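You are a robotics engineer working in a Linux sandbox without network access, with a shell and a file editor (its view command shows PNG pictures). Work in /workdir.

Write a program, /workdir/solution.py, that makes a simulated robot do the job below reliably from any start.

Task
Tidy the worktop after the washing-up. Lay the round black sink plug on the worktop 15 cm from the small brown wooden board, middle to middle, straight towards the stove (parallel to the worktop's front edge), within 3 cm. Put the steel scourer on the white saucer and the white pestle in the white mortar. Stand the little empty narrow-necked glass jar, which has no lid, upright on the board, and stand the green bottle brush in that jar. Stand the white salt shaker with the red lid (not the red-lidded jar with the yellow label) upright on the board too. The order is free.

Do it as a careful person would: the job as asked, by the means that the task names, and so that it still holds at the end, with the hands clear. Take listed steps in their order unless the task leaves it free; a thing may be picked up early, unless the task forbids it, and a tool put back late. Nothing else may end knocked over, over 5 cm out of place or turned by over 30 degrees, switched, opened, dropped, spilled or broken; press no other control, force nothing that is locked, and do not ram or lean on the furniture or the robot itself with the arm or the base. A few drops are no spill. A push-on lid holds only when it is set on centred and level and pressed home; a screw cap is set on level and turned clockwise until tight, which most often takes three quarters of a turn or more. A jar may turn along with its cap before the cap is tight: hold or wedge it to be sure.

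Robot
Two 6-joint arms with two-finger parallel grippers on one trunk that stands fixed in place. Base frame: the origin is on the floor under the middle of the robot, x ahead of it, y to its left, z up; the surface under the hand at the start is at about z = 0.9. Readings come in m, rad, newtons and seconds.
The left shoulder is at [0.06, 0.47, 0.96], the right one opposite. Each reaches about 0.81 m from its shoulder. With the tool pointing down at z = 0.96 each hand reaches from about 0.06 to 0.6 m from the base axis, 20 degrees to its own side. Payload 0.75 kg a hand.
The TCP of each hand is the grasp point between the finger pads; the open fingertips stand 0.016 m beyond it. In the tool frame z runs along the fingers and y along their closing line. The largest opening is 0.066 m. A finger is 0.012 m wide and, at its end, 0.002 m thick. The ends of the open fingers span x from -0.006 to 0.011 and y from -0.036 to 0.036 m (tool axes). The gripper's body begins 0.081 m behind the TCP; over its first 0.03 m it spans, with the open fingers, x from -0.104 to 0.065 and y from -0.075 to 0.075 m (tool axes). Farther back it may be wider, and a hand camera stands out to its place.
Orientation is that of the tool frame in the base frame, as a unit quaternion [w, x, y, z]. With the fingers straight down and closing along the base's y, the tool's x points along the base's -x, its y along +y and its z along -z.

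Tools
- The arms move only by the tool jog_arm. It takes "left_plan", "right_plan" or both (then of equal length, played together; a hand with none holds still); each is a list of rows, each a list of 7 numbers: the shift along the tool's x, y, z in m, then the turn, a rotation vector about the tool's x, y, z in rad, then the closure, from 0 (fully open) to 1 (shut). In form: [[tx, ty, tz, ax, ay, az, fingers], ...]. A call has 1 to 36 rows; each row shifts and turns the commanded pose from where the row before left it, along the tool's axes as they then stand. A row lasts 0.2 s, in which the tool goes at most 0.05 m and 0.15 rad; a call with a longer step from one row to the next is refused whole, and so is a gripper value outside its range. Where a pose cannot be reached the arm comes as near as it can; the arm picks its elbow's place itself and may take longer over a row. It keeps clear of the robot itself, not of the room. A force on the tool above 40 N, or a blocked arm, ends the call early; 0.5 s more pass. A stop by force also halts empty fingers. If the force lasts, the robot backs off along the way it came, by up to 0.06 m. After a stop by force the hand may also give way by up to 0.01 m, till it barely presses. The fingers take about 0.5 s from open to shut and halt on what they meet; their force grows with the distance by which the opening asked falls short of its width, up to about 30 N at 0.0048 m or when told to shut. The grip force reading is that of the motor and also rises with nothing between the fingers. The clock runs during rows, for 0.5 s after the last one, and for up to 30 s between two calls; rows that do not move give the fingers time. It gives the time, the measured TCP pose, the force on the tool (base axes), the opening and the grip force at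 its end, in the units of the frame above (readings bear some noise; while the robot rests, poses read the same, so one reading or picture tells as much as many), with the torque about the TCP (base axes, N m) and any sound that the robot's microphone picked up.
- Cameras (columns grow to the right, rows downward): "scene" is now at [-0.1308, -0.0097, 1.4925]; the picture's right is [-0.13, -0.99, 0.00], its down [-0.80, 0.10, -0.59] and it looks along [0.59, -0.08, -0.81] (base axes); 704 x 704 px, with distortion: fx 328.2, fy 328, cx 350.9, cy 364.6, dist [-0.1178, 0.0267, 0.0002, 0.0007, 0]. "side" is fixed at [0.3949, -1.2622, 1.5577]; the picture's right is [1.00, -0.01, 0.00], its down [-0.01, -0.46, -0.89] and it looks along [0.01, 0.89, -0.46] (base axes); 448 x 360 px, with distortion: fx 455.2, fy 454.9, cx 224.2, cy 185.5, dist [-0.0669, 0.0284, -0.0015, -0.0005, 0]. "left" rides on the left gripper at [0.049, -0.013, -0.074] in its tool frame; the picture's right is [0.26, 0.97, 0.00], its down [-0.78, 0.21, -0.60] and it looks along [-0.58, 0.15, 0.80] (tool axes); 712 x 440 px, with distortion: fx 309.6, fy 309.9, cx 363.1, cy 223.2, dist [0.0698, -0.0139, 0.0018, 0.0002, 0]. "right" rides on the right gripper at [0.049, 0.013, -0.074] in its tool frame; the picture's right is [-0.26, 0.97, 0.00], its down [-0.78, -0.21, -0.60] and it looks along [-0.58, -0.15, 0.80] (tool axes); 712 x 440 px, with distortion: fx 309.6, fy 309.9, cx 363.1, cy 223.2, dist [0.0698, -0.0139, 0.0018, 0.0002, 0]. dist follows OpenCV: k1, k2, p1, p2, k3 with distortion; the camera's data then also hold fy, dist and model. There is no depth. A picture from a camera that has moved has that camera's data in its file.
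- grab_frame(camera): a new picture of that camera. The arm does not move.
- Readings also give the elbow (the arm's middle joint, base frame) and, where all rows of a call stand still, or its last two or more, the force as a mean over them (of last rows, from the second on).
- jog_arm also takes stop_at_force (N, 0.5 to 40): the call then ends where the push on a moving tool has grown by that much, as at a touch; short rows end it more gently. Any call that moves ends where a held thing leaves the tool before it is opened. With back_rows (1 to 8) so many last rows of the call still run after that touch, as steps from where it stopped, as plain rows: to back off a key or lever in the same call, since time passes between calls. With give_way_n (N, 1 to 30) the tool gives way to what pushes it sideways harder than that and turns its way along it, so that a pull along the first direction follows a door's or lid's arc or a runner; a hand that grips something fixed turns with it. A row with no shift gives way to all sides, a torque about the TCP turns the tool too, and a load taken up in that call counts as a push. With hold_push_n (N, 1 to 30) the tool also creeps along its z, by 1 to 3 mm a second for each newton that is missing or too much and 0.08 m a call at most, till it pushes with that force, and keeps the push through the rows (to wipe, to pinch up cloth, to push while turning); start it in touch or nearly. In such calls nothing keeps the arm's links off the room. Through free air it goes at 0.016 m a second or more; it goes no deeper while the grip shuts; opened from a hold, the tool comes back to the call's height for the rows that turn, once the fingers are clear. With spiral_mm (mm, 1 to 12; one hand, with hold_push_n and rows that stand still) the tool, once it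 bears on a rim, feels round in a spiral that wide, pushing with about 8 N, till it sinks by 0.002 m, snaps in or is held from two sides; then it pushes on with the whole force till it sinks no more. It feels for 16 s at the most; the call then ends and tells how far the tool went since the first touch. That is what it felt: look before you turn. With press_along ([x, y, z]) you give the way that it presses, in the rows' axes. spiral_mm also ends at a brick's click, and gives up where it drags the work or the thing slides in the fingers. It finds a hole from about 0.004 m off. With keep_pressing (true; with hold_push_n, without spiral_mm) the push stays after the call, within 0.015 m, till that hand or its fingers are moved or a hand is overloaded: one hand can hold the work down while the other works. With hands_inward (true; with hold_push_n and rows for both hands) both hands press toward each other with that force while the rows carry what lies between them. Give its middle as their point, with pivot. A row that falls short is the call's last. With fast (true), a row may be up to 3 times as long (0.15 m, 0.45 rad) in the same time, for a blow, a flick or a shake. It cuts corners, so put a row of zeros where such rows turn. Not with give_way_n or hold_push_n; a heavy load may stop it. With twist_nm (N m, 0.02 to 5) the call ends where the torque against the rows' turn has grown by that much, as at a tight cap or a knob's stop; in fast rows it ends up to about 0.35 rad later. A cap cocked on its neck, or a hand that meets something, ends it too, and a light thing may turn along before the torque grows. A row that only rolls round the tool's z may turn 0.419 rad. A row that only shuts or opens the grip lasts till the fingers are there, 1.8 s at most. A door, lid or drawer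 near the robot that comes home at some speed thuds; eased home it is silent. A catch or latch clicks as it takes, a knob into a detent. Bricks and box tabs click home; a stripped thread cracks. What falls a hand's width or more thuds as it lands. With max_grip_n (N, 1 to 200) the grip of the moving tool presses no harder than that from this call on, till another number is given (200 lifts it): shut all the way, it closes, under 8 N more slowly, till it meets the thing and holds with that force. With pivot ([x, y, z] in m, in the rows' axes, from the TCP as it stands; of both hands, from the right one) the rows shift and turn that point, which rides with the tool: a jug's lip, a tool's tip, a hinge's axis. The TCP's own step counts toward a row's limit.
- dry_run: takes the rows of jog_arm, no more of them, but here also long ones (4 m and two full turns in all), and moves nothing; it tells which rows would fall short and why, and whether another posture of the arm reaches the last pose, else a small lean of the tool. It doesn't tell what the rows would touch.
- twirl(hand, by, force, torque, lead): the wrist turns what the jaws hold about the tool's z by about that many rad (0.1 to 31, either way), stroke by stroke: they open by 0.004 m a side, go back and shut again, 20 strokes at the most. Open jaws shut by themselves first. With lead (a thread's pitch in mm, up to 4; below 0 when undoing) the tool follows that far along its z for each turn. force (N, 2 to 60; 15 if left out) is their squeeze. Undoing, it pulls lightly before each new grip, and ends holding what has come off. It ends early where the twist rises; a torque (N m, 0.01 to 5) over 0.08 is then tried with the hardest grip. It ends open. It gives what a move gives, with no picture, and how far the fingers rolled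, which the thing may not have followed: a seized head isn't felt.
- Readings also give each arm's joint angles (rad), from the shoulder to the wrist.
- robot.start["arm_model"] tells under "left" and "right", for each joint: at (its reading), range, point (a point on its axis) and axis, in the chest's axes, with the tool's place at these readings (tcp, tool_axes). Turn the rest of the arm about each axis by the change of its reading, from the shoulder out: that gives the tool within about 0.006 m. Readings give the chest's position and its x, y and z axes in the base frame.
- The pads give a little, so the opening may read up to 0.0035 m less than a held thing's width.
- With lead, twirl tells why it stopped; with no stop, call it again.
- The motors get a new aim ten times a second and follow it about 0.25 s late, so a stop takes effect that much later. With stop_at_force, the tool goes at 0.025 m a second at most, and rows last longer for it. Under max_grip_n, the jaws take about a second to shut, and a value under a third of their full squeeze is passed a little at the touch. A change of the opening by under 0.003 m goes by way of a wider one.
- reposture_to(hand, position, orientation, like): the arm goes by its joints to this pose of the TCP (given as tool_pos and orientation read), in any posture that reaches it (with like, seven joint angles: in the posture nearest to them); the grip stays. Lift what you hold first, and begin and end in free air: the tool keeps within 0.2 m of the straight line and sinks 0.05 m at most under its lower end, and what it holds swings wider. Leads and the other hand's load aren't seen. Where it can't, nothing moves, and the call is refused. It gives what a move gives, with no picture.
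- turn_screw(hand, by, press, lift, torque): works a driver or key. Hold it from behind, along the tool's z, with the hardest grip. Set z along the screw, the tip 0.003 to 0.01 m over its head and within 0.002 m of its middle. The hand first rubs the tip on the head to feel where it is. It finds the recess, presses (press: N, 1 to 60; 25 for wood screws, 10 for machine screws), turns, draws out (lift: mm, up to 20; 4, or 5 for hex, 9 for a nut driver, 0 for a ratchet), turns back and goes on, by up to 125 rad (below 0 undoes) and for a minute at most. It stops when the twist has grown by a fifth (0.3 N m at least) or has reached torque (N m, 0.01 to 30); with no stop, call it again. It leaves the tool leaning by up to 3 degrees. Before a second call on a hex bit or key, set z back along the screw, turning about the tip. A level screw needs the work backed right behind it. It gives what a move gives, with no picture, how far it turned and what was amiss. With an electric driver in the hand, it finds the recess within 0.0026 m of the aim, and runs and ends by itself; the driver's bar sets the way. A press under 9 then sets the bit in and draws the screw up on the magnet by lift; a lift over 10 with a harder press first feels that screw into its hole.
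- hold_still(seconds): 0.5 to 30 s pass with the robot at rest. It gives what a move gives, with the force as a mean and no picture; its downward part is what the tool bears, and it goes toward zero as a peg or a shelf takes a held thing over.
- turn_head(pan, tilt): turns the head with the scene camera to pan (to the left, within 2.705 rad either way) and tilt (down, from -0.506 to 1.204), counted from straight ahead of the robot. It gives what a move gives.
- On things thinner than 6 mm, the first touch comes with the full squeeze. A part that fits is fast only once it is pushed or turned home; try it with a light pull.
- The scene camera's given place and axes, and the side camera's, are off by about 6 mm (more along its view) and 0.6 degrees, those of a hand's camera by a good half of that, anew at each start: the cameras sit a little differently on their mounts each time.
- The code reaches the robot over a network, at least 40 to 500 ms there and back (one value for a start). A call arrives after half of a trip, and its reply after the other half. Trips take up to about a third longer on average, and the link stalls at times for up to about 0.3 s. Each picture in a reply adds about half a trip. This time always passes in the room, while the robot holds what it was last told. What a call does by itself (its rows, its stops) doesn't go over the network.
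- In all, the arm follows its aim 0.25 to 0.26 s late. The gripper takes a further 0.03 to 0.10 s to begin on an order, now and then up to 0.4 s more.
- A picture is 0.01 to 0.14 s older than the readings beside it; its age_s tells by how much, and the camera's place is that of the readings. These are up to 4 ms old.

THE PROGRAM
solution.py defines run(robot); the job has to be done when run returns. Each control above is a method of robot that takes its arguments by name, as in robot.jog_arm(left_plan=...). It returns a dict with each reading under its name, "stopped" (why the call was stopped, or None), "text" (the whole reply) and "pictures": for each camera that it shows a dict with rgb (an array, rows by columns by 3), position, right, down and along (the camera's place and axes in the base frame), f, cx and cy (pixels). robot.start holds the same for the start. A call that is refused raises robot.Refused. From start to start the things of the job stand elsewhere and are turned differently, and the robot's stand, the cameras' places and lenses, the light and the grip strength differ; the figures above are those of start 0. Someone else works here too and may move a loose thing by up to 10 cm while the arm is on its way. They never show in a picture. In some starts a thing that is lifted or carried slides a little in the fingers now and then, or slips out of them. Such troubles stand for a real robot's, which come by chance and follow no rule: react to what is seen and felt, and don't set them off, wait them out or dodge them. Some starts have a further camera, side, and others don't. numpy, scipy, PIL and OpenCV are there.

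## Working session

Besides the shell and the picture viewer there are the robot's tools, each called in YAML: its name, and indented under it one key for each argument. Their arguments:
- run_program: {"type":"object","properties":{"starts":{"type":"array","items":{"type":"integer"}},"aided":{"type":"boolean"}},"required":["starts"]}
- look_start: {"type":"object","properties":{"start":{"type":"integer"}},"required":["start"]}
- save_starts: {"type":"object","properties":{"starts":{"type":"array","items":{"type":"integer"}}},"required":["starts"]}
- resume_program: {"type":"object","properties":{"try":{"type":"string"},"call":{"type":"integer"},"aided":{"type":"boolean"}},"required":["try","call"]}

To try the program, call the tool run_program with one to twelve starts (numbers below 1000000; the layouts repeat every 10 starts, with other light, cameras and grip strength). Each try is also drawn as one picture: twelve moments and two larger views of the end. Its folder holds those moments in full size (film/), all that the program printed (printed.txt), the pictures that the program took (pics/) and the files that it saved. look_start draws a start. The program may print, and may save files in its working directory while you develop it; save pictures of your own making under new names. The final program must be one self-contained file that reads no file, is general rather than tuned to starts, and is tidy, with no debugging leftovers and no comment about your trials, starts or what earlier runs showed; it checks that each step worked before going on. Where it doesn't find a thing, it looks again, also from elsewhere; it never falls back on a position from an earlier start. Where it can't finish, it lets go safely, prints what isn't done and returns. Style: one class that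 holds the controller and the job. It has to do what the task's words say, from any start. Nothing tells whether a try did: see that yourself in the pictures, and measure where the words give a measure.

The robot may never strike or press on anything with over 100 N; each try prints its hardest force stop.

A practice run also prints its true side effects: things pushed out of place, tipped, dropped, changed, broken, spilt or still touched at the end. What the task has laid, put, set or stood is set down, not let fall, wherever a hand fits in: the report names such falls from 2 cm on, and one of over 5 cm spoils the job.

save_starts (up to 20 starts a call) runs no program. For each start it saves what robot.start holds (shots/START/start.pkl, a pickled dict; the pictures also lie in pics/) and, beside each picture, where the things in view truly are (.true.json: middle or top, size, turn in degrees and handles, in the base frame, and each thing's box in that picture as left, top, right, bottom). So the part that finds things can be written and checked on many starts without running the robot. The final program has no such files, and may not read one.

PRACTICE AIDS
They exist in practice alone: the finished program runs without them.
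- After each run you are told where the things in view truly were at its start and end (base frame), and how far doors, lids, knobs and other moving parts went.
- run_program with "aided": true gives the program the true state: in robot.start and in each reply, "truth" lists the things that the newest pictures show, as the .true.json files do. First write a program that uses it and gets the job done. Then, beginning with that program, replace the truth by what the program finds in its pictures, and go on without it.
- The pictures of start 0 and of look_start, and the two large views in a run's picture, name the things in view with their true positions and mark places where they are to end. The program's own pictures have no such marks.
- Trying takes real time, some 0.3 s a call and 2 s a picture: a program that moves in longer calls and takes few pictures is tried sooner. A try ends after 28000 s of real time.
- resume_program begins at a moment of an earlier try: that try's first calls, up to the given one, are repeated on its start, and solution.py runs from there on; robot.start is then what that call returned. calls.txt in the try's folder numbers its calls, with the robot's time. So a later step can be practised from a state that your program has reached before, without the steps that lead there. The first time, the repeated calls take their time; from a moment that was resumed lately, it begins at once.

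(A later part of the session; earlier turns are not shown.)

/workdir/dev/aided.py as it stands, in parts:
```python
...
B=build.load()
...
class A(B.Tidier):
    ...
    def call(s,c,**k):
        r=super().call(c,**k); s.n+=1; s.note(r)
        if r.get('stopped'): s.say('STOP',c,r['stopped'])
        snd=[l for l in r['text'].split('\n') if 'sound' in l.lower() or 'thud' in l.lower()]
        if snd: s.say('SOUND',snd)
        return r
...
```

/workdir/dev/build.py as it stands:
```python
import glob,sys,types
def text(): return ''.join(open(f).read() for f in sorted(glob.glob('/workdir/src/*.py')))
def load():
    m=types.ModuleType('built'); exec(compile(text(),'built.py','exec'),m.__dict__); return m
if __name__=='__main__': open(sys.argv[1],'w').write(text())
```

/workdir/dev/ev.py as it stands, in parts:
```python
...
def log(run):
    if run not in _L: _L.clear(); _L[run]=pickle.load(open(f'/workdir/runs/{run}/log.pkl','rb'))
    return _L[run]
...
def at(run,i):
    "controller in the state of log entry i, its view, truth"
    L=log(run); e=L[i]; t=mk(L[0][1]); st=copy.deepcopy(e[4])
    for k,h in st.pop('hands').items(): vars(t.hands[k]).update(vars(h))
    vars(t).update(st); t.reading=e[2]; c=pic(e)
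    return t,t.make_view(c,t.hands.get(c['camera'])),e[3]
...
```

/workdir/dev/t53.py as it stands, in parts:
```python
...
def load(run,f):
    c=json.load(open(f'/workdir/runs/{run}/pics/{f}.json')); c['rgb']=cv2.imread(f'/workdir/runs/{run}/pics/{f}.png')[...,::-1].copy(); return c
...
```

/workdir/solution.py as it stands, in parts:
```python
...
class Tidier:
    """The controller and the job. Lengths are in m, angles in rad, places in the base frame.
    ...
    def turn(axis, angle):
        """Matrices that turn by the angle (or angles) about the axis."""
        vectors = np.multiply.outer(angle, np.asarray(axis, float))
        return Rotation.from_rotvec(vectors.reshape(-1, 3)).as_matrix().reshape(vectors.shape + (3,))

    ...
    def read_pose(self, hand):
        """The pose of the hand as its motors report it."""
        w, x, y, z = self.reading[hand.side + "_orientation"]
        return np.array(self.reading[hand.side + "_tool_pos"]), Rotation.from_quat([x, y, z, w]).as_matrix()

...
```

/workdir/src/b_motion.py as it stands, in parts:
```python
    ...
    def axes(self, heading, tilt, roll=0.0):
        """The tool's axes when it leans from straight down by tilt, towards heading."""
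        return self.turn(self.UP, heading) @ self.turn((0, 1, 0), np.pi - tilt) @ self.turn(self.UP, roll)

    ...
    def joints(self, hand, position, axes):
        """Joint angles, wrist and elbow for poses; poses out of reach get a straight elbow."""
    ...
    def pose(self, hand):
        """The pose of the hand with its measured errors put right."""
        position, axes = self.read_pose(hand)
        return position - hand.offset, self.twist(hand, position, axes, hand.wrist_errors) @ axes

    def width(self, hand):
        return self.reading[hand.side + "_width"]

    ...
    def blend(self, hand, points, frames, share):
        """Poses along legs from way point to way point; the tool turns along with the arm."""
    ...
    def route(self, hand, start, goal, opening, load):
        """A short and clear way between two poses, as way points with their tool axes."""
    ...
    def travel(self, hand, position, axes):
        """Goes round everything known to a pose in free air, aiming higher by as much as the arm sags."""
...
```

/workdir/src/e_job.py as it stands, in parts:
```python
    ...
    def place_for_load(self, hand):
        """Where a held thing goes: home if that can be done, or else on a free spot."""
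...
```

```bash
cd /workdir && python3 dev/build.py solution.py && ls runs/029_start830 && cut -c1-260 runs/029_start830/dev0.txt | tail -20; echo ------; grep -v ' steps ' runs/029_start830/dev.txt | cut -c1-260
```

```text
calls.txt
dev.txt
dev0.txt
film
film.png
log.pkl
pics
printed.txt
solution.py
4 t=6 #1 stock 1 boa:1.02[10,-9] ket:0.45 plu:0.91[8,-8] sha:0.53[13,-11] spi:0.35 sau:0.69[4,-8] mor:0.69[11,-8] bru:0.90[10,-11] sco:0.73[10,-11] jar:0.55[16,-13] pes:0.67[17,-11] MISSING []
13 t=26 offset [-4.4, 2.5, 0.0] [([-3.9, -2.5, -0.4], [-1.1, -2.5, -0.5]), ([-5.8, -3.5, 4.8], [0.8, 2.3, 5.1])]
14 t=26 #7 stock 1 boa:1.02[5,-6] ket:0.44 plu:0.91[4,-5] sha:0.54[9,-8] spi:0.33 sau:0.69[0,-5] mor:0.70[7,-6] bru:0.91[5,-9] sco:0.72[6,-8] jar:0.55[11,-10] pes:0.66[12,-8] MISSING []
20 t=44 #9 stock 3 boa:1.02[5,-6] ket:0.44 plu:0.91[4,-5] sau:0.69[0,-5] mor:0.70[7,-6] bru:0.91[5,-9] sha:0.52[8,-2] sco:0.68[7,-8] jar:0.41[12,-5] pes:0.56[4,-5] MISSING ['spice jar']
20 t=44 PICK shaker right tilt 1.20 cost 5.2 [602.8, -81.2, 900.0]
23 t=56 #10  examine shaker inf err [8, -2, 0] in tool [25.4, -0.4, 106.2]
23 t=56 RECOVER
27 t=64 #11 stock 1 boa:1.03[5,-6] ket:0.46 plu:0.90[4,-5] sau:0.69[0,-5] mor:0.70[7,-6] bru:0.90[5,-9] sha:0.43[8,-2] sco:0.72[6,-8] jar:0.60[11,-10] pes:0.66[12,-8] MISSING ['spice jar']
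------
2 t=68 #1 stock 1 boa:1.02[10,-9] ket:0.46 plu:0.90[8,-8] sha:0.53[13,-11] spi:0.34 sau:0.69[4,-8] mor:0.70[11,-8] bru:0.90[9,-12] sco:0.73[10,-10] jar:0.57[16,-13] pes:0.65[17,-11] MISSING []
11 t=89 offset [-5.0, 3.3, 0.0] [([-4.1, -2.5, -0.9], [-1.2, -2.3, -0.5]), ([-6.3, -3.3, 5.2], [1.0, 2.2, 5.1])]
12 t=89 #7 stock 1 boa:1.02[5,-5] ket:0.44 plu:0.91[3,-4] sha:0.54[8,-7] spi:0.33 sau:0.69[-1,-4] mor:0.70[6,-5] bru:0.90[5,-8] sco:0.73[5,-6] jar:0.57[11,-10] pes:0.66[12,-8] MISSING []
18 t=106 #9 stock 3 boa:1.02[5,-5] ket:0.44 plu:0.91[3,-4] spi:0.31 sau:0.69[-1,-4] mor:0.70[6,-5] bru:0.90[4,-8] sha:0.53[7,-1] sco:0.68[7,-6] jar:0.41[11,-6] pes:0.57[2,-5] MISSING []
18 t=106 PICK scourer left tilt 0.50 cost 0.2 [468.8, -34.6, 900.0]
21 t=118 #10  examine scourer 0.90 err [5, -2, 0] in tool [13.8, -0.4, 122.2]
23 t=120 #11  examine scourer 0.84 err [2, 1, 0] in tool [0.9, 0.5, 52.3]
25 t=123 #12  examine scourer 0.55 err [-2, 1, 0] in tool [0.7, -4.2, 16.2]
49 t=149 #13   picked width 0.0526 truth [0.447, -0.018, 0.921] 12 err [12, -9, -6]
49 t=149 PUT scourer True cost 0.0 [360.0, 171.5, 908.0]
70 t=174 #15   touch width 0.0526 truth [0.347, 0.179, 0.92] 11 err [14, -10, -3]
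74 t=181 #16   placed width 0.066 truth [0.347, 0.182, 0.92] 10 err 
76 t=185 #17 stock 1 boa:1.03[5,-5] ket:0.44 plu:0.91[3,-4] spi:0.33 sau:0.71[0,-4] mor:0.70[6,-5] bru:0.90[4,-8] sha:0.55[8,-7] jar:0.59[11,-10] pes:0.67[9,-7] sco*:0.67[4,-7] MISSING []
76 t=185 PICK plug right tilt 0.30 cost 0.0 [309.3, 19.5, 900.0]
79 t=192 #18  examine plug 0.84 err [3, -2, 0] in tool [-3.2, 9.9, 134.8]
81 t=195 #19  examine plug 0.82 err [0, -1, 1] in tool [1.9, 3.1, 59.4]
85 t=199 #20  examine plug 0.65 err [-2, 0, 1] in tool [0.5, 2.0, 13.0]
92 t=208 #21   picked width 0.0106 truth [0.305, 0.023, 0.928] 1 err [-3, -1, 1]
92 t=208 PUT plug True cost 0.0 [402.5, -359.3, 900.0]
107 t=227 #23   touch width 0.0106 truth [0.404, -0.353, 0.912] 0 err [2, -5, 1]
111 t=233 #24   placed width 0.0508 truth [0.403, -0.364, 0.912] 0 err 
113 t=237 #25 stock 1 boa:1.02[5,-5] ket:0.44 spi:0.32 sau:0.69[0,-4] mor:0.69[6,-5] bru:0.90[5,-8] sha:0.54[8,-7] jar:0.56[11,-10] pes:0.66[12,-8] sco*:0.65[4,-1] plu*:0.89[4,-7] MISSING []
113 t=237 PICK pestle right tilt 0.70 cost 1.5 [605.8, -145.6, 900.0]
116 t=244 #26  examine pestle 0.82 err [10, -7, -1] in tool [19.5, 9.6, 124.6]
120 t=249 #27  examine pestle 0.77 err [9, -6, 3] in tool [-4.8, 0.9, 38.5]
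123 t=252 #28  examine pestle 0.68 err [8, -5, 5] in tool [-1.3, 1.7, -5.6]
131 t=262 #29   picked width 0.0178 truth [0.587, -0.143, 0.982] 0 err [8, -5, 5]
131 t=262 PUT pestle False cost 0.0 [332.9, 0.0, 900.0]
149 t=284 #30   touch width 0.0175 truth [0.33, 0.002, 0.963] 2 err [4, 2, 11]
153 t=290 #31   placed width 0.0588 truth [0.328, 0.001, 0.962] 0 err 
155 t=295 #32 stock 1 boa:1.02[5,-5] ket:0.44 spi:0.33 sau:0.69[0,-4] mor:0.69[7,-5] bru:0.90[4,-8] sha:0.54[8,-7] jar:0.50[10,-9] sco*:0.66[4,-6] plu*:0.89[4,-7] pes:0.56[5,-4] MISSING []
155 t=295 PICK pestle left tilt 0.80 cost 0.0 [333.0, -3.3, 900.0]
158 t=301 #33  examine pestle 0.77 err [5, -5, -1] in tool [9.4, -3.6, 116.7]
160 t=304 #34  examine pestle 0.63 err [4, -4, -1] in tool [1.6, -0.3, 46.1]
164 t=308 #35  examine pestle 0.62 err [2, -1, 1] in tool [1.9, 0.1, -9.0]
171 t=316 #36   picked width 0.0175 truth [0.329, 0.001, 0.987] 1 err [0, -2, 1]
171 t=316 PUT pestle True cost 0.1 [574.0, 234.0, 912.0]
188 t=339 #38   touch width 0.0175 truth [0.575, 0.236, 0.975] 2 err [3, -3, 1]
192 t=347 #39   placed width 0.0589 truth [0.553, 0.243, 0.954] 58 err 
194 t=351 #40 stock 1 boa:1.03[5,-5] ket:0.45 spi:0.33 sau:0.69[0,-4] mor:0.69[6,-5] bru:0.90[4,-8] sha:0.53[8,-7] jar:0.53[10,-9] sco*:0.66[4,-7] plu*:0.88[4,-7] pes*:0.44[-32,5] MISSING []
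194 t=351 PICK shaker right tilt 0.80 cost 0.1 [603.2, -86.3, 900.0]
197 t=358 #41  examine shaker 0.53 err [7, -7, 2] in tool [11.8, 6.2, 107.9]
199 t=361 #42  examine shaker 0.53 err [10, -3, 1] in tool [-0.1, 0.6, 48.7]
203 t=366 #43  examine shaker 0.47 err [7, -4, 2] in tool [-1.1, 0.1, -8.8]
211 t=375 #44   picked width 0.0439 truth [0.595, -0.078, 0.984] 0 err [7, -4, 0]
211 t=375 PUT shaker True cost 0.0 [445.7, -209.5, 912.0]
231 t=399 #46   touch width 0.0437 truth [0.441, -0.206, 0.968] 0 err [7, -3, 2]
235 t=405 #47   placed width 0.0655 truth [0.441, -0.207, 0.968] 0 err 
237 t=409 #48 stock 1 boa:0.98[5,-5] ket:0.45 spi:0.65 sau:0.69[0,-4] mor:0.74[6,-5] bru:0.90[4,-8] jar:0.52[11,-9] sco*:0.66[4,-6] plu*:0.86[4,-7] pes*:0.45[-10,-50] sha*:0.58[6,-7] MISSING []
237 t=409 PICK jar right tilt 0.70 cost 0.1 [655.6, -209.8, 900.0]
240 t=416 #49  examine jar 0.50 err [10, -9, 1] in tool [17.1, 1.3, 116.1]
242 t=419 #50  examine jar 0.51 err [16, -4, -2] in tool [-4.2, 2.0, 51.6]
244 t=421 #51  examine jar 0.51 err [13, -4, -1] in tool [0.3, 0.8, -6.8]
252 t=431 #52   picked width 0.0404 truth [0.644, -0.201, 0.967] 0 err [14, -5, -1]
252 t=431 PUT jar True cost 0.0 [359.6, -209.0, 912.0]
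268 t=452 #54   touch width 0.0404 truth [0.351, -0.205, 0.958] 0 err [10, -4, -1]
272 t=458 #55   placed width 0.066 truth [0.351, -0.205, 0.958] 0 err 
274 t=463 #56 stock 1 boa:0.95[4,-6] ket:0.45 spi:0.65 sau:0.69[0,-4] mor:0.64[7,-5] bru:0.90[4,-8] sco*:0.65[4,0] plu*:0.87[4,-7] pes*:0.45[-9,-50] sha*:0.61[4,-7] jar*:0.67[5,-6] MISSING []
274 t=463 PICK brush right tilt 1.85 cost 1.2 [342.5, -353.5, 904.5]
277 t=470 #57  examine brush 0.50 err [24, -18, -3] in tool [-8.8, 12.9, 135.7]
279 t=473 #58  examine brush 0.43 err [21, -14, -3] in tool [2.0, -2.3, 62.1]
283 t=477 #59  examine brush 0.34 err [20, -6, -3] in tool [7.2, 1.2, 20.5]
299 t=494 #60   picked width 0.0076 truth [0.343, -0.439, 0.934] 89 err [20, -7, -1]
299 t=494 PUT brush True cost 1.5 [356.0, -211.5, 917.0]
300 t=501 SETBACK reposture_to was refused: it found no way there; nothing moved
300 t=501 RECOVER
301 t=501 #61 stock 1 boa:0.96[5,-6] ket:0.36 spi:0.65 sau:0.70[0,-4] mor:0.65[7,-5] sco*:0.66[3,-3] plu*:0.75[4,-7] pes*:0.45[-10,-50] sha*:0.58[5,-7] jar*:0.66[5,-7] MISSING ['brush']
301 t=501 PUT brush True cost 1.7 [356.0, -211.5, 917.0]
302 t=505 SETBACK reposture_to was refused: it found no way there; nothing moved
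302 t=505 RECOVER
303 t=505 #62 stock 1 boa:0.96[5,-6] ket:0.41 spi:0.65 sau:0.70[0,-4] mor:0.65[7,-4] sco*:0.64[4,-6] plu*:0.70[4,-7] pes*:0.43[-2,-56] sha*:0.58[5,-7] jar*:0.68[5,-7] MISSING ['brush']
303 t=505 PUT brush True cost 1.6 [355.9, -211.5, 917.0]
304 t=510 SETBACK reposture_to was refused: it found no way there; nothing moved
304 t=510 RECOVER
305 t=510 #63 stock 1 boa:0.96[5,-6] ket:0.35 spi:0.64 sau:0.69[0,-4] mor:0.64[7,-5] sco*:0.65[4,-1] plu*:0.85[4,-7] pes*:0.46[-10,-50] sha*:0.58[5,-7] jar*:0.65[5,-7] MISSING ['brush']
305 t=510 PUT brush True cost 1.9 [356.0, -211.5, 917.0]
306 t=516 SETBACK reposture_to was refused: it found no way there; nothing moved
306 t=516 RECOVER
307 t=516 #64 stock 1 boa:0.96[5,-6] ket:0.35 spi:0.64 sau:0.70[0,-4] mor:0.64[7,-5] sco*:0.66[4,-6] plu*:0.64[4,-7] pes*:0.44[-31,6] sha*:0.58[5,-7] jar*:0.67[5,-7] MISSING ['brush']
307 t=516 PUT brush True cost 2.1 [356.0, -211.5, 917.0]
308 t=520 SETBACK reposture_to was refused: it found no way there; nothing moved
308 t=520 RECOVER
309 t=520 #65 stock 1 boa:0.96[5,-6] ket:0.38 spi:0.64 sau:0.69[0,-4] mor:0.74[6,-5] sco*:0.65[3,-6] plu*:0.84[4,-6] pes*:0.45[-10,-51] sha*:0.58[5,-7] jar*:0.67[5,-7] MISSING ['brush']
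309 t=520 PUT brush True cost 2.0 [356.0, -211.6, 917.0]
310 t=524 SETBACK reposture_to was refused: it found no way there; nothing moved
310 t=524 RECOVER
311 t=524 #66 stock 1 boa:0.96[5,-5] ket:0.38 spi:0.65 sau:0.69[0,-4] mor:0.64[7,-5] sco*:0.66[4,-6] plu*:0.88[4,-7] pes*:0.45[-10,-50] sha*:0.58[5,-7] jar*:0.67[5,-7] MISSING ['brush']
311 t=524 PUT brush True cost 1.9 [356.0, -211.5, 917.0]
312 t=527 SETBACK reposture_to was refused: it found no way there; nothing moved
312 t=527 RECOVER
313 t=527 #67 stock 1 boa:0.96[5,-6] ket:0.45 spi:0.64 sau:0.69[0,-4] mor:0.65[7,-5] sco*:0.65[4,-5] plu*:0.89[4,-7] pes*:0.45[-10,-50] sha*:0.58[5,-7] jar*:0.66[5,-7] MISSING ['brush']
313 t=527 PUT brush False cost 0.4 [321.0, -94.3, 904.5]
329 t=553 #68   touch width 0.0076 truth [0.323, 0.01, 0.908] 89 err [10, -10, -5]
333 t=559 #69   placed width 0.0493 truth [0.324, 0.01, 0.907] 89 err 
335 t=565 #70 stock 1 boa:0.96[5,-6] ket:0.45 spi:0.64 sau:0.70[0,-4] mor:0.64[7,-5] sco*:0.65[4,-5] plu*:0.89[4,-7] pes*:0.46[-10,-50] sha*:0.57[5,-7] jar*:0.68[5,-7] bru:0.84[6,-6] MISSING []
335 t=565 END cpu 61
```

View /workdir/runs/029_start830/film.png

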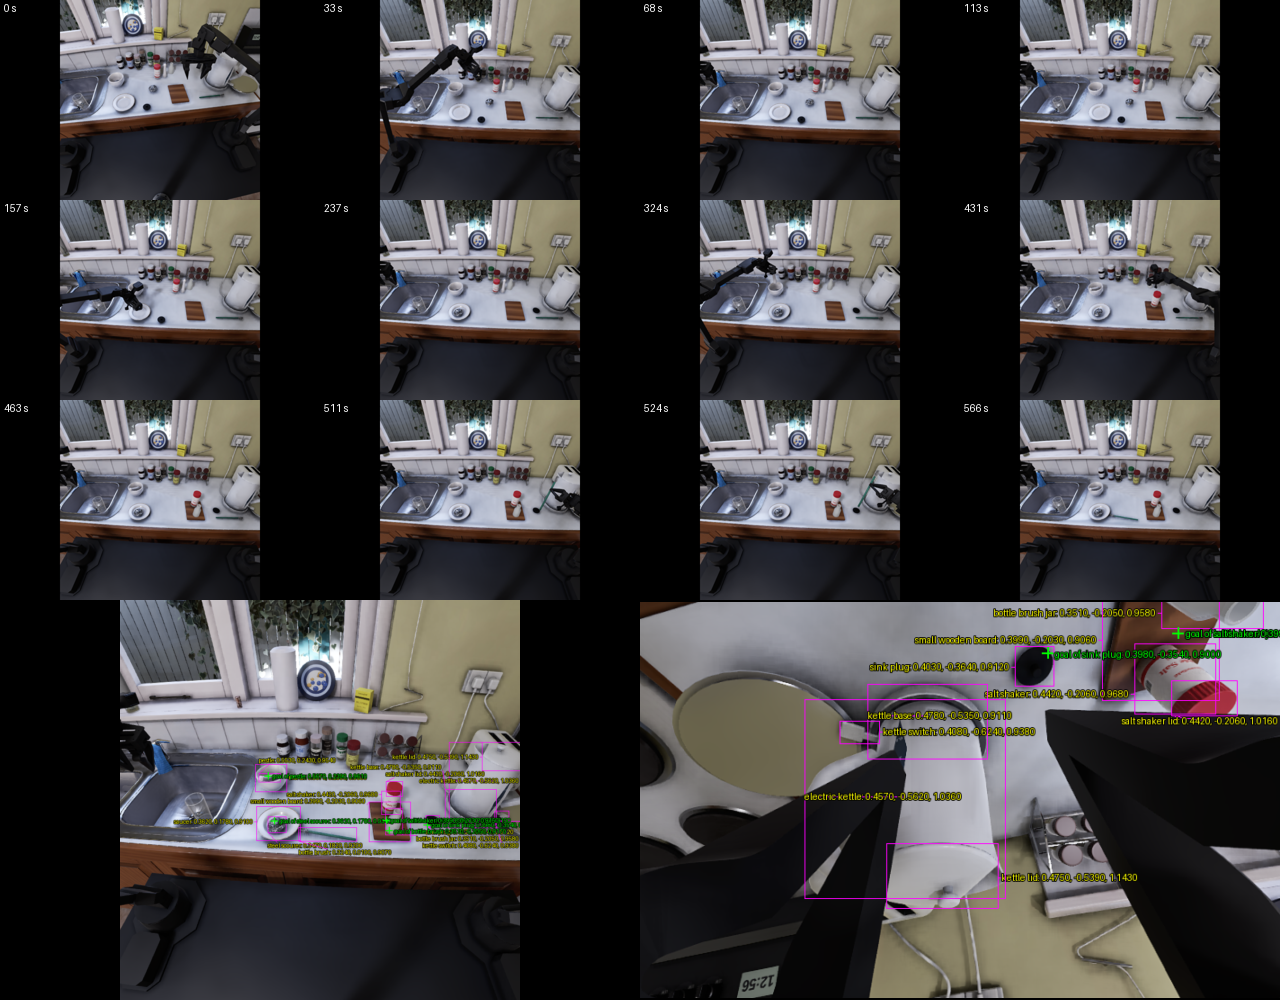

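```bash
cd /workdir && tail -45 runs/029_start830/calls.txt | cut -c1-330; grep -l "refused" runs/*/printed.txt runs/*/dev.txt 2>/dev/null
```

```text
318 485.8 s jog_arm
319 486.8 s jog_arm
320 487.8 s jog_arm
321 488.9 s jog_arm
322 490.4 s jog_arm
323 491.7 s jog_arm
324 493.3 s jog_arm
325 494.3 s jog_arm
326 494.6 s grab_frame
327 501.0 s jog_arm
328 501.7 s grab_frame
329 504.8 s jog_arm
330 505.4 s grab_frame
331 510.4 s jog_arm
332 511.1 s grab_frame
333 516.0 s jog_arm
334 516.7 s grab_frame
335 519.8 s jog_arm
336 520.4 s grab_frame
337 523.6 s jog_arm
338 524.2 s grab_frame
339 527.4 s jog_arm
340 528.1 s grab_frame
341 537.9 s jog_arm
342 539.3 s jog_arm
343 540.3 s jog_arm
344 541.5 s jog_arm
345 542.6 s jog_arm
346 543.7 s jog_arm
347 544.7 s jog_arm
348 545.7 s jog_arm
349 546.7 s jog_arm
350 547.8 s jog_arm
351 548.8 s jog_arm
352 549.8 s jog_arm
353 550.9 s jog_arm
354 551.9 s jog_arm
355 553.2 s jog_arm
356 553.5 s grab_frame
357 555.3 s jog_arm
358 557.0 s jog_arm
359 559.2 s jog_arm
360 559.6 s grab_frame
361 564.9 s jog_arm
362 565.2 s grab_frame
runs/002_start0/printed.txt
runs/017_start410/printed.txt
runs/017_start412/printed.txt
runs/029_start830/printed.txt
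runs/017_start410/dev.txt
runs/017_start412/dev.txt
runs/029_start830/dev.txt
```

```bash
cd /workdir/dev && cat > t62.py <<'E'
from ev import *
np.set_printoptions(precision=2,suppress=True,linewidth=170)
L=log('029_start830')
for i in range(59,69):
    e=L[i]; print(i,e[0],np.array(e[2]['right_joint angles']),np.array(e[2]['right_tool_pos']),np.array(e[2]['right_elbow']))
print(L[0][1]['arm_model']['right'] if 'arm_model' in L[0][1] else L[0][1].keys())
E
python3 t62.py; diff ../tmp/src_v2/b_motion.py ../src/b_motion.py
```

```text
59 examine brush [ 0.26 -0.27  0.    2.35 -0.41  0.94  1.96] [ 0.34 -0.46  0.93] [ 0.04 -0.47  1.27]
60 extra brush [ 0.27 -0.27  0.    2.28 -0.38  1.02  1.93] [ 0.34 -0.46  0.95] [ 0.04 -0.48  1.26]
61 survey brush [ 0.69 -0.92  0.    2.51 -0.91  0.25  1.59] [ 0.31 -0.32  1.15] [-0.1  -0.6   1.19]
62 survey brush [ 0.74 -0.94  0.    2.51 -1.12  0.28  1.82] [ 0.3  -0.31  1.16] [-0.09 -0.61  1.19]
63 survey brush [ 0.77 -0.98  0.    2.51 -1.16  0.3   1.66] [ 0.3  -0.32  1.17] [-0.1  -0.62  1.18]
64 survey brush [ 0.83 -0.92  0.    2.44 -1.09  0.25  1.51] [ 0.29 -0.28  1.19] [-0.08 -0.62  1.19]
65 survey brush [ 0.85 -0.95  0.    2.44 -1.22  0.28  1.68] [ 0.28 -0.29  1.2 ] [-0.08 -0.63  1.18]
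66 survey brush [ 0.87 -0.97  0.    2.44 -1.29  0.28  1.79] [ 0.28 -0.29  1.21] [-0.08 -0.63  1.18]
67 survey brush [ 0.91 -1.    0.    2.44 -1.37  0.32  1.87] [ 0.27 -0.3   1.22] [-0.07 -0.64  1.17]
68 extra brush [ 1.07  0.61  0.    1.15  0.1   1.08 -0.48] [0.32 0.04 0.92] [ 0.17 -0.28  1.17]
dict_keys(['stopped', 'text', 't', 'left_tool_pos', 'left_orientation', 'left_force', 'left_moment', 'left_width', 'left_gripper_force', 'left_joint angles', 'left_elbow', 'right_tool_pos', 'right_orientation', 'right_force', 'right_moment', 'right_width', 'right_gripper_force', 'right_joint angles', 'right_elbow', "right joints allow a turn about the tool's z of", 'chest position', 'chest axes', 'head pan, tilt', 'truth'])
213a214
>         """Opens or shuts the fingers; a stop by force halts them and resets the aim, so the order is repeated."""
216c217,220
<         self.call("jog_arm", **{hand.side + "_plan": [[0] * 6 + [float(c)] for c in closures]})
---
>         for _ in range(3):
>             if not self.call("jog_arm", **{hand.side + "_plan": [[0] * 6 + [float(c)] for c in closures]})["stopped"]:
>                 break
>             hand.aim = self.read_pose(hand)
242c246
<         half_roll = end_angles[:, 5] / 2
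---
>         roll = end_angles[:, 5].mean()
247c251
<             draw[0] = (0, 0, 0.5, 0, 0, 0)
---
>             draw[0] = (0.45, 0, 0.5, 0, 0, 0)
251c255
<             via = ends + (0.3 * rise ** 1.5)[..., None] * self.UP - (0.28 * back ** 2)[..., None] * outward
---
>             via = ends + (0.3 * rise ** 1.5)[..., None] * self.UP - (1.7 * (back - 0.45) ** 3)[..., None] * outward
254c258
<             in_plane = unswung if keep_upright else self.axes(0, np.clip(2.4 * tilt - 0.3, 0, 1.65), half_roll)
---
>             in_plane = unswung if keep_upright else self.axes(0, np.clip(2.4 * tilt - 0.3, 0, 1.65), roll)
```

```bash
cd /workdir && grep -B6 -A3 refused runs/017_start410/dev.txt runs/017_start412/dev.txt | grep -v ' steps ' | cut -c1-220 | head -70; cd dev; cat > t63.py <<'E'
from ev import *
np.set_printoptions(precision=2,suppress=True,linewidth=170)
for i in (60,61,62,63):
    t,v,T=at('029_start830',i); h=t.hands['right']; t.busy_with='brush'
    pl=t.place_for_load(h); pos=pl.foot-pl.axes@h.load.foot+pl.height*UP
    for rep in range(3):
        pts,fr=t.route(h,t.pose(h),(pos,pl.axes),t.width(h),h.load)
        path,pa=t.blend(h,pts,fr,np.linspace(0,1,60)); a=t.joints(h,path,pa)[0]
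        print(i,'start',a[0],'end',a[-1])
        def play(hand,poses,speed):
            P=list(poses); print('   play',len(P),'to',P[-1][0],t.joints(h,*P[-1])[0])
        def swing(hand,p,ax): print('   swing to',p,t.joints(h,p,ax)[0])
        t.play=play; t.swing=swing; t.route=lambda *a,**k:(pts,fr); t.travel(h,pos,pl.axes); del t.route
print(log('029_start830')[0][1].get('arm_model'))
E
python3 t63.py
```

```text
runs/017_start410/dev.txt-273 t=386 #57  examine brush 0.45 err [16, -11, -3] in tool [-7.5, 3.7, 132.4]
runs/017_start410/dev.txt-275 t=388 #58  examine brush 0.42 err [16, -5, -3] in tool [3.5, -2.7, 60.9]
runs/017_start410/dev.txt-277 t=390 #59  examine brush 0.42 err [16, -10, -3] in tool [-4.8, -5.2, 26.2]
runs/017_start410/dev.txt-292 t=406 #60   picked width 0.0077 truth [0.339, -0.44, 0.933] 89 err [14, -11, 0]
runs/017_start410/dev.txt-292 t=406 PUT brush True cost 1.3 [358.1, -205.6, 917.0]
runs/017_start410/dev.txt:293 t=415 SETBACK reposture_to was refused: it found no way there; nothing moved
runs/017_start410/dev.txt-293 t=415 RECOVER
runs/017_start410/dev.txt-294 t=415 #61 stock 1 boa:0.96[3,-1] ket:0.70 spi:0.59 sau:0.71[-3,-1] mor:0.65[4,2] sco*:0.54[5,0] plu*:0.87[3,-2] pes*:0.56[3,0] sha*:0.69[5,-2] jar*:0.48[5,-3] MISSING ['brush']
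runs/017_start410/dev.txt-294 t=415 PUT brush True cost 1.5 [358.2, -205.7, 917.0]
runs/017_start410/dev.txt:295 t=420 SETBACK reposture_to was refused: it found no way there; nothing moved
runs/017_start410/dev.txt-295 t=420 RECOVER
runs/017_start410/dev.txt-296 t=420 #62 stock 1 boa:0.96[3,-1] ket:0.50 spi:0.59 sau:0.72[-3,-1] mor:0.65[4,2] sco*:0.55[5,0] plu*:0.87[3,-3] pes*:0.56[3,0] sha*:0.70[5,-2] jar*:0.49[5,-3] MISSING ['brush']
runs/017_start410/dev.txt-296 t=420 PUT brush True cost 1.4 [358.1, -205.7, 917.0]
runs/017_start410/dev.txt:297 t=424 SETBACK reposture_to was refused: it found no way there; nothing moved
runs/017_start410/dev.txt-297 t=424 RECOVER
runs/017_start410/dev.txt-298 t=424 #63 stock 1 boa:0.96[3,-1] ket:0.49 spi:0.59 sau:0.71[-3,-1] mor:0.65[4,2] sco*:0.55[5,0] plu*:0.87[3,-3] pes*:0.56[3,0] sha*:0.69[5,-2] jar*:0.48[5,-3] MISSING ['brush']
runs/017_start410/dev.txt-298 t=424 PUT brush True cost 1.7 [358.1, -205.7, 917.0]
runs/017_start410/dev.txt:299 t=428 SETBACK reposture_to was refused: it found no way there; nothing moved
runs/017_start410/dev.txt-299 t=428 RECOVER
runs/017_start410/dev.txt-300 t=428 #64 stock 1 boa:0.96[3,-1] ket:0.51 spi:0.59 sau:0.72[-3,-1] mor:0.64[4,2] sco*:0.55[5,0] plu*:0.86[3,-2] pes*:0.56[3,0] sha*:0.69[5,-2] jar*:0.48[5,-3] MISSING ['brush']
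runs/017_start410/dev.txt-300 t=428 PUT brush True cost 1.4 [358.1, -205.7, 917.0]
runs/017_start410/dev.txt:301 t=432 SETBACK reposture_to was refused: it found no way there; nothing moved
runs/017_start410/dev.txt-301 t=432 RECOVER
runs/017_start410/dev.txt-302 t=432 #65 stock 1 boa:0.96[3,-1] ket:0.50 spi:0.60 sau:0.71[-3,0] mor:0.65[4,2] sco*:0.56[5,0] plu*:0.87[3,-3] pes*:0.56[3,0] sha*:0.69[5,-2] jar*:0.46[5,-3] MISSING ['brush']
runs/017_start410/dev.txt-302 t=432 PUT brush True cost 2.0 [358.0, -205.6, 917.0]
runs/017_start410/dev.txt:303 t=435 SETBACK reposture_to was refused: it found no way there; nothing moved
runs/017_start410/dev.txt-303 t=435 RECOVER
runs/017_start410/dev.txt-304 t=435 #66 stock 1 boa:0.97[3,-1] ket:0.50 spi:0.59 sau:0.71[-3,-1] mor:0.65[4,2] sco*:0.55[6,-1] plu*:0.88[3,-3] pes*:0.56[3,0] sha*:0.69[6,-2] jar*:0.47[5,-3] MISSING ['brush']
runs/017_start410/dev.txt-304 t=435 PUT brush True cost 2.0 [358.0, -205.6, 917.0]
runs/017_start410/dev.txt:305 t=439 SETBACK reposture_to was refused: it found no way there; nothing moved
runs/017_start410/dev.txt-305 t=439 RECOVER
runs/017_start410/dev.txt-306 t=439 #67 stock 1 boa:0.96[3,-1] ket:0.49 spi:0.60 sau:0.71[-3,-1] mor:0.65[4,2] sco*:0.57[6,0] plu*:0.87[3,-2] pes*:0.56[3,0] sha*:0.70[5,-2] jar*:0.46[5,-3] MISSING ['brush']
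runs/017_start410/dev.txt-306 t=439 PUT brush False cost 0.1 [316.3, -79.4, 904.5]
--
runs/017_start412/dev.txt-271 t=352 #60  sight tip-mouth [-2.9, -0.3, 22.2] axis [ 0.018 -0.045  0.999] mid-jar [-1.2, -4.6, 209.1] true [-6.0, -4.0, 208.0] 2
runs/017_start412/dev.txt-276 t=358 #62  sight tip-mouth [0.6, 0.8, 9.2] axis [ 0.017 -0.052  0.999] mid-jar [2.2, -4.1, 196.0] true [-2.0, -3.0, 195.0] 3
runs/017_start412/dev.txt-302 t=387 #63   touch width 0.0076 truth [0.289, -0.062, 1.012] 3 err [-3, -4, -1]
runs/017_start412/dev.txt-306 t=393 #64   placed width 0.0486 truth [0.289, -0.062, 1.012] 3 err 
runs/017_start412/dev.txt:308 t=401 SETBACK reposture_to was refused: it found no way there; nothing moved
runs/017_start412/dev.txt-308 t=401 RECOVER
runs/017_start412/dev.txt-312 t=409 #65 stock 1 boa:0.96[-9,-2] ket:0.47 sau:0.75[-15,-1] mor:0.48[-5,0] spi:0.62 sco*:0.50[-5,2] plu*:0.85[-10,-4] pes*:0.54[-18,-37] jar*:0.51[-6,-4] sha*:0.73[-7,-1] bru*:0.39[-2,-1] MI
runs/017_start412/dev.txt-312 t=409 END cpu 136
60 start [ 0.2  -0.2   2.23 -0.36  1.02  1.95] end [ 0.5  -0.38  2.51 -0.51 -0.93  0.46]
   play 19 to [ 0.34 -0.31  1.19] [ 0.62 -0.79  2.35 -0.84  0.21  1.95]
   swing to [ 0.36 -0.28  1.21] [ 0.64 -0.68  2.35  0.65 -0.2   0.45]
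   play 16 to [ 0.33 -0.21  1.18] [ 0.58 -0.43  2.52 -0.44 -0.93  0.29]
60 start [ 0.2  -0.2   2.23 -0.36  1.02  1.95] end [ 0.5  -0.38  2.51 -0.51 -0.93  0.46]
   play 20 to [ 0.34 -0.32  1.2 ] [ 0.61 -0.82  2.36 -0.88  0.22  1.98]
   swing to [ 0.36 -0.26  1.21] [ 0.67 -0.63  2.31  0.63 -0.19  0.47]
   play 16 to [ 0.33 -0.21  1.18] [ 0.58 -0.43  2.52 -0.44 -0.93  0.29]
60 start [ 0.2  -0.2   2.23 -0.36  1.02  1.95] end [ 0.5  -0.38  2.51 -0.51 -0.93  0.46]
   play 23 to [ 0.34 -0.25  1.24] [ 0.73 -0.68  2.19 -0.83  0.19  1.87]
   swing to [ 0.34 -0.24  1.22] [ 0.74 -0.67  2.32  0.62 -0.19  0.13]
   play 11 to [ 0.33 -0.21  1.18] [ 0.58 -0.43  2.52 -0.44 -0.93  0.29]
61 start [ 0.54 -0.89  2.5  -0.44  0.18  1.21] end [ 0.92 -0.39  2.52  0.49 -0.92 -0.41]
   play 3 to [ 0.3  -0.32  1.16] [ 0.73 -0.95  2.52 -1.12  0.27  1.72]
   swing to [ 0.31 -0.29  1.17] [ 0.76 -0.86  2.56  0.9  -0.23 -0.6 ]
   play 14 to [ 0.32 -0.21  1.18] [ 1.02 -0.4   2.51  0.57 -1.02 -0.58]
61 start [ 0.54 -0.89  2.5  -0.44  0.18  1.21] end [ 0.92 -0.39  2.52  0.49 -0.92 -0.41]
   play 11 to [ 0.31 -0.25  1.17] [ 0.82 -0.78  2.4  -0.95  0.2   1.26]
   swing to [ 0.31 -0.25  1.17] [ 0.81 -0.75  2.47  0.78 -0.21 -0.47]
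   play 14 to [ 0.32 -0.21  1.18] [ 1.02 -0.4   2.51  0.57 -1.02 -0.58]
61 start [ 0.54 -0.89  2.5  -0.44  0.18  1.21] end [ 0.92 -0.39  2.52  0.49 -0.92 -0.41]
   play 5 to [ 0.3  -0.31  1.16] [ 0.74 -0.95  2.51 -1.11  0.27  1.67]
   swing to [ 0.31 -0.27  1.17] [ 0.78 -0.79  2.52  0.82 -0.22 -0.51]
   play 14 to [ 0.32 -0.21  1.18] [ 1.02 -0.4   2.51  0.57 -1.02 -0.58]
62 start [ 0.59 -0.92  2.51 -0.8   0.17  1.6 ] end [ 0.92 -0.39  2.52  0.49 -0.92 -0.41]
   play 13 to [ 0.29 -0.32  1.18] [ 0.76 -0.98  2.5  -1.09  0.28  1.58]
   swing to [ 0.31 -0.27  1.18] [ 0.79 -0.81  2.5   0.81 -0.22 -0.32]
   play 15 to [ 0.32 -0.21  1.18] [ 1.02 -0.4   2.51  0.57 -1.02 -0.58]
62 start [ 0.59 -0.92  2.51 -0.8   0.17  1.6 ] end [ 0.92 -0.39  2.52  0.49 -0.92 -0.41]
   play 3 to [ 0.3  -0.31  1.17] [ 0.76 -0.97  2.51 -1.21  0.28  1.87]
   swing to [ 0.31 -0.27  1.17] [ 0.78 -0.8   2.5   0.83 -0.22 -0.33]
   play 16 to [ 0.32 -0.21  1.18] [ 1.02 -0.4   2.51  0.57 -1.02 -0.58]
62 start [ 0.59 -0.92  2.51 -0.8   0.17  1.6 ] end [ 0.92 -0.39  2.52  0.49 -0.92 -0.41]
   play 15 to [ 0.3  -0.27  1.19] [ 0.81 -0.85  2.39 -0.98  0.23  1.47]
   swing to [ 0.31 -0.26  1.18] [ 0.8  -0.79  2.49  0.79 -0.22 -0.29]
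   play 15 to [ 0.32 -0.21  1.18] [ 1.02 -0.4   2.51  0.57 -1.02 -0.58]
63 start [ 0.6  -0.96  2.51 -0.85  0.18  1.45] end [ 0.92 -0.39  2.52  0.49 -0.92 -0.41]
   play 13 to [ 0.29 -0.31  1.19] [ 0.79 -0.98  2.47 -1.12  0.28  1.53]
   swing to [ 0.3  -0.26  1.19] [ 0.81 -0.81  2.49  0.81 -0.23 -0.39]
   play 14 to [ 0.32 -0.21  1.18] [ 1.02 -0.4   2.51  0.57 -1.02 -0.58]
63 start [ 0.6  -0.96  2.51 -0.85  0.18  1.45] end [ 0.92 -0.39  2.52  0.49 -0.92 -0.41]
   play 3 to [ 0.29 -0.32  1.18] [ 0.79 -1.01  2.51 -1.26  0.3   1.74]
   swing to [ 0.3  -0.27  1.18] [ 0.82 -0.86  2.53  0.88 -0.24 -0.46]
   play 15 to [ 0.32 -0.21  1.18] [ 1.02 -0.4   2.51  0.57 -1.02 -0.58]
63 start [ 0.6  -0.96  2.51 -0.85  0.18  1.45] end [ 0.92 -0.39  2.52  0.49 -0.92 -0.41]
   play 12 to [ 0.29 -0.29  1.18] [ 0.8  -0.93  2.45 -1.05  0.26  1.47]
   swing to [ 0.31 -0.26  1.18] [ 0.81 -0.79  2.48  0.8  -0.22 -0.37]
   play 15 to [ 0.32 -0.21  1.18] [ 1.02 -0.4   2.51  0.57 -1.02 -0.58]
None
```

```bash
cd /workdir && cat > dev/x3.py <<'E'
from aided import *
np.set_printoptions(precision=2,suppress=True,linewidth=170)
def fk(s,h,q):
    pan,lean,bend,tw,pi_,ro=q; lean+=s.BEND; bend-=s.BEND
    Rz=s.turn(UP,pan); R1=Rz@s.turn((0,1,0),lean); R2=Rz@s.turn((0,1,0),lean+bend)
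    R=R2@s.turn(UP,tw)@s.turn((0,1,0),pi_)@s.turn(UP,ro)
    return h.shoulder+s.UPPER_ARM*R1[:,2]+s.FOREARM*R2[:,2]+s.HAND*R[:,2],R
def run(robot):
    s=B.Tidier(robot); h=s.hands['right']
    J=lambda:np.delete(s.reading['right_joint angles'],2)
    q0=J(); print('start',q0,s.read_pose(h)[0],fk(s,h,q0)[0],s.joints(h,*fk(s,h,q0))[0])
    print(robot.start['text'][:900])
    def go(q,like=True):
        p,R=fk(s,h,np.array(q,float)); x,y,z,w=Rotation.from_matrix(R).as_quat().tolist(); k=dict(like=np.insert(q,2,0.).tolist()) if like else {}
        t0=s.reading['t']
        try: s.call('reposture_to',hand='right',position=p.tolist(),orientation=[w,x,y,z],**k); print('ok ',np.array(q),like,'->',J(),'%.1fs'%(s.reading['t']-t0)); return True
        except s.Setback as e: print('NO ',np.array(q),like,str(e)[-45:]); return False
    T=[.64,-.68,2.35,.65,-.2,.45]
    for q,like in [(T,1),(T,0),(q0+[0,0,0,0,0,.05],1),(q0+[0,.1,-.1,0,0,0],1),(q0+[0,0,0,0,0,-1.2],1),(q0*[1,1,1,0,1,1],1),(q0*[1,1,1,1,-1,1],1),(q0*[1,1,1,-1,-1,1],1),(q0*[1,1,1,-1,-1,0],1),(q0*[1,1,1,0,-1,0],1),([.64,-.68,2.35,.65,-.4,.45],1),([.64,-.68,2.35,.3,-.2,.8],1),([.58,-.43,2.52,-.44,-.93,.29],1)]:
        if go(q,like): go(q0)
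E
printf "import sys; sys.path.insert(0,'/workdir/dev')\nfrom x3 import run\n" > solution.py; sed -n '324,329p' runs/029_start830/calls.txt
```

```text
324 493.3 s jog_arm
325 494.3 s jog_arm
326 494.6 s grab_frame
327 501.0 s jog_arm
328 501.7 s grab_frame
329 504.8 s jog_arm
```

resume_program:
  try: "029_start830"
  call: 327

```text
start 830: the program crashed; ended at 501 s after 0 calls; force stops 0; side effects: bottle brush is still touched; picture: runs/030_start830/film.png
truly, at the start (base frame, m): sink plug middle [0.306, 0.024, 0.912], turned -10.0 degrees; worktop beside the sink top [0.39, -0.07, 0.9], turned -90.0 degrees; steel scourer middle [0.462, -0.029, 0.915], turned 158.0 degrees; saucer middle [0.361, 0.176, 0.91], turned -157.0 degrees; pestle middle [0.594, -0.138, 0.962], turned -110.0 degrees; mortar middle [0.567, 0.239, 0.933], turned 128.0 degrees; bottle brush jar middle [0.645, -0.201, 0.946], turned -115.0 degrees; small wooden board middle [0.398, -0.204, 0.906], turned -90.0 degrees; bottle brush middle [0.339, -0.44, 0.907], turned 0.0 degrees; soap bottle top [0.645, -0.201, 0.905], turned -115.0 degrees; salt shaker middle [0.595, -0.079, 0.956], turned -88.0 degrees; kettle lid middle [0.475, -0.539, 1.143], turned to -0.0 degrees (shut 0.0, open 82.0); salt shaker lid middle [0.595, -0.079, 1.004], turned -88.0 degrees; electric kettle middle [0.457, -0.562, 1.036], turned -128.0 degrees; pint glass middle [0.505, 0.575, 0.804], turned -90.0 degrees; kettle base middle [0.478, -0.535, 0.911], turned -128.0 degrees
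truly, at the end (base frame, m): sink plug middle [0.403, -0.364, 0.912], turned -60.0 degrees; worktop beside the sink top [0.39, -0.07, 0.9], turned -90.0 degrees; steel scourer middle [0.347, 0.182, 0.92], turned 160.0 degrees; saucer middle [0.362, 0.178, 0.91], turned -157.0 degrees; pestle middle [0.553, 0.243, 0.954], turned -92.0 degrees; mortar middle [0.567, 0.239, 0.933], turned 128.0 degrees; bottle brush jar middle [0.351, -0.205, 0.958], turned -100.0 degrees; small wooden board middle [0.399, -0.203, 0.906], turned -90.0 degrees; bottle brush middle [0.317, -0.31, 1.124], turned 91.0 degrees; soap bottle top [0.351, -0.205, 0.917], turned -100.0 degrees; salt shaker middle [0.442, -0.206, 0.968], turned -91.0 degrees; salt shaker lid middle [0.442, -0.206, 1.016], turned -91.0 degrees; kettle lid middle [0.475, -0.539, 1.143], turned to -0.0 degrees (shut 0.0, open 82.0); electric kettle middle [0.457, -0.562, 1.036], turned -128.0 degrees; kettle base middle [0.478, -0.535, 0.911], turned -128.0 degrees; kettle switch middle [0.408, -0.624, 0.938], turned to -0.0 degrees (shut 0.0, open 14.0)
truly, parts that move: kettle lid turns from 0 (shut) to 82 (open) degrees: -0 at the start, -0 to -0 on the way, -0 at the end; kettle switch turns from 0 (shut) to 14 (open) degrees: -0 at the start, -0 to -0 on the way, -0 at the end
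start [ 0.69 -0.92  2.51 -0.91  0.25  1.59] [ 0.31 -0.32  1.15] [ 0.31 -0.32  1.15] [ 0.69 -0.92  2.51 -0.91  0.25  1.59]
t: 501.0
left_tool_pos: [0.2696, 0.4656, 1.2157]
left_orientation: [0.125, 0.0, 0.992, 0.013]
left_force: [0.2, -0.3, 0.3]
left_moment: [0.0, -0.01, 0.02]
left_width: 0.0589
left_gripper_force: 0.2
left_joint angles: [0.058, -0.51, 0.0, 1.525, -0.04, 1.878, 0.04]
left_elbow: [-0.0341, 0.4751, 1.2511]
right_tool_pos: [0.3084, -0.316, 1.1491]
right_orientation: [0.54, 0.068, 0.762, 0.352]
right_force: [-5.8, 1.2, 5.3]
right_moment: [-0.18, 0.14, -0.25]
right_width: 0.0076
right_gripper_force: 33.1
right_joint angles: [0.689, -0.923, 0.0, 2.512, -0.909, 0.251, 1.593]
right_elbow: [-0.097, -0.5989, 1.189]
right joints allow a turn about the tool's z of: [1.396, -4.712]
chest position: [-0.0001, -0.0001, 0.9599]
chest axes: [[1.0, 0.0, 0.0], [0.0, 1.0, 0.0], [0.0, 0.0, 1.0]]
head pan, tilt: [0.049, 0.799]
Traceback (most recent call last):
  File "/workdir/dev/x3.py", line 20, in run
    if go(q,like): go(q0)
       ~~^^^^^^^^
  File "/workdir/dev/x3.py", line 14, in go
    p,R=fk(s,h,np.array(q,float)); x,y,z,w=Rotation.from_matrix(R).as_quat().tolist(); k=dict(like=np.insert(q,2,0.).tolist()) if like else {}
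                                           ^^^^^^^^
NameError: name 'Rotation' is not defined
```

```bash
cd /workdir && sed -i 's/^from aided import \*/from aided import *\nfrom scipy.spatial.transform import Rotation/; /robot.start\[.text.\]/d' dev/x3.py && head -5 dev/x3.py
```

```text
from aided import *
from scipy.spatial.transform import Rotation
np.set_printoptions(precision=2,suppress=True,linewidth=170)
def fk(s,h,q):
    pan,lean,bend,tw,pi_,ro=q; lean+=s.BEND; bend-=s.BEND
```

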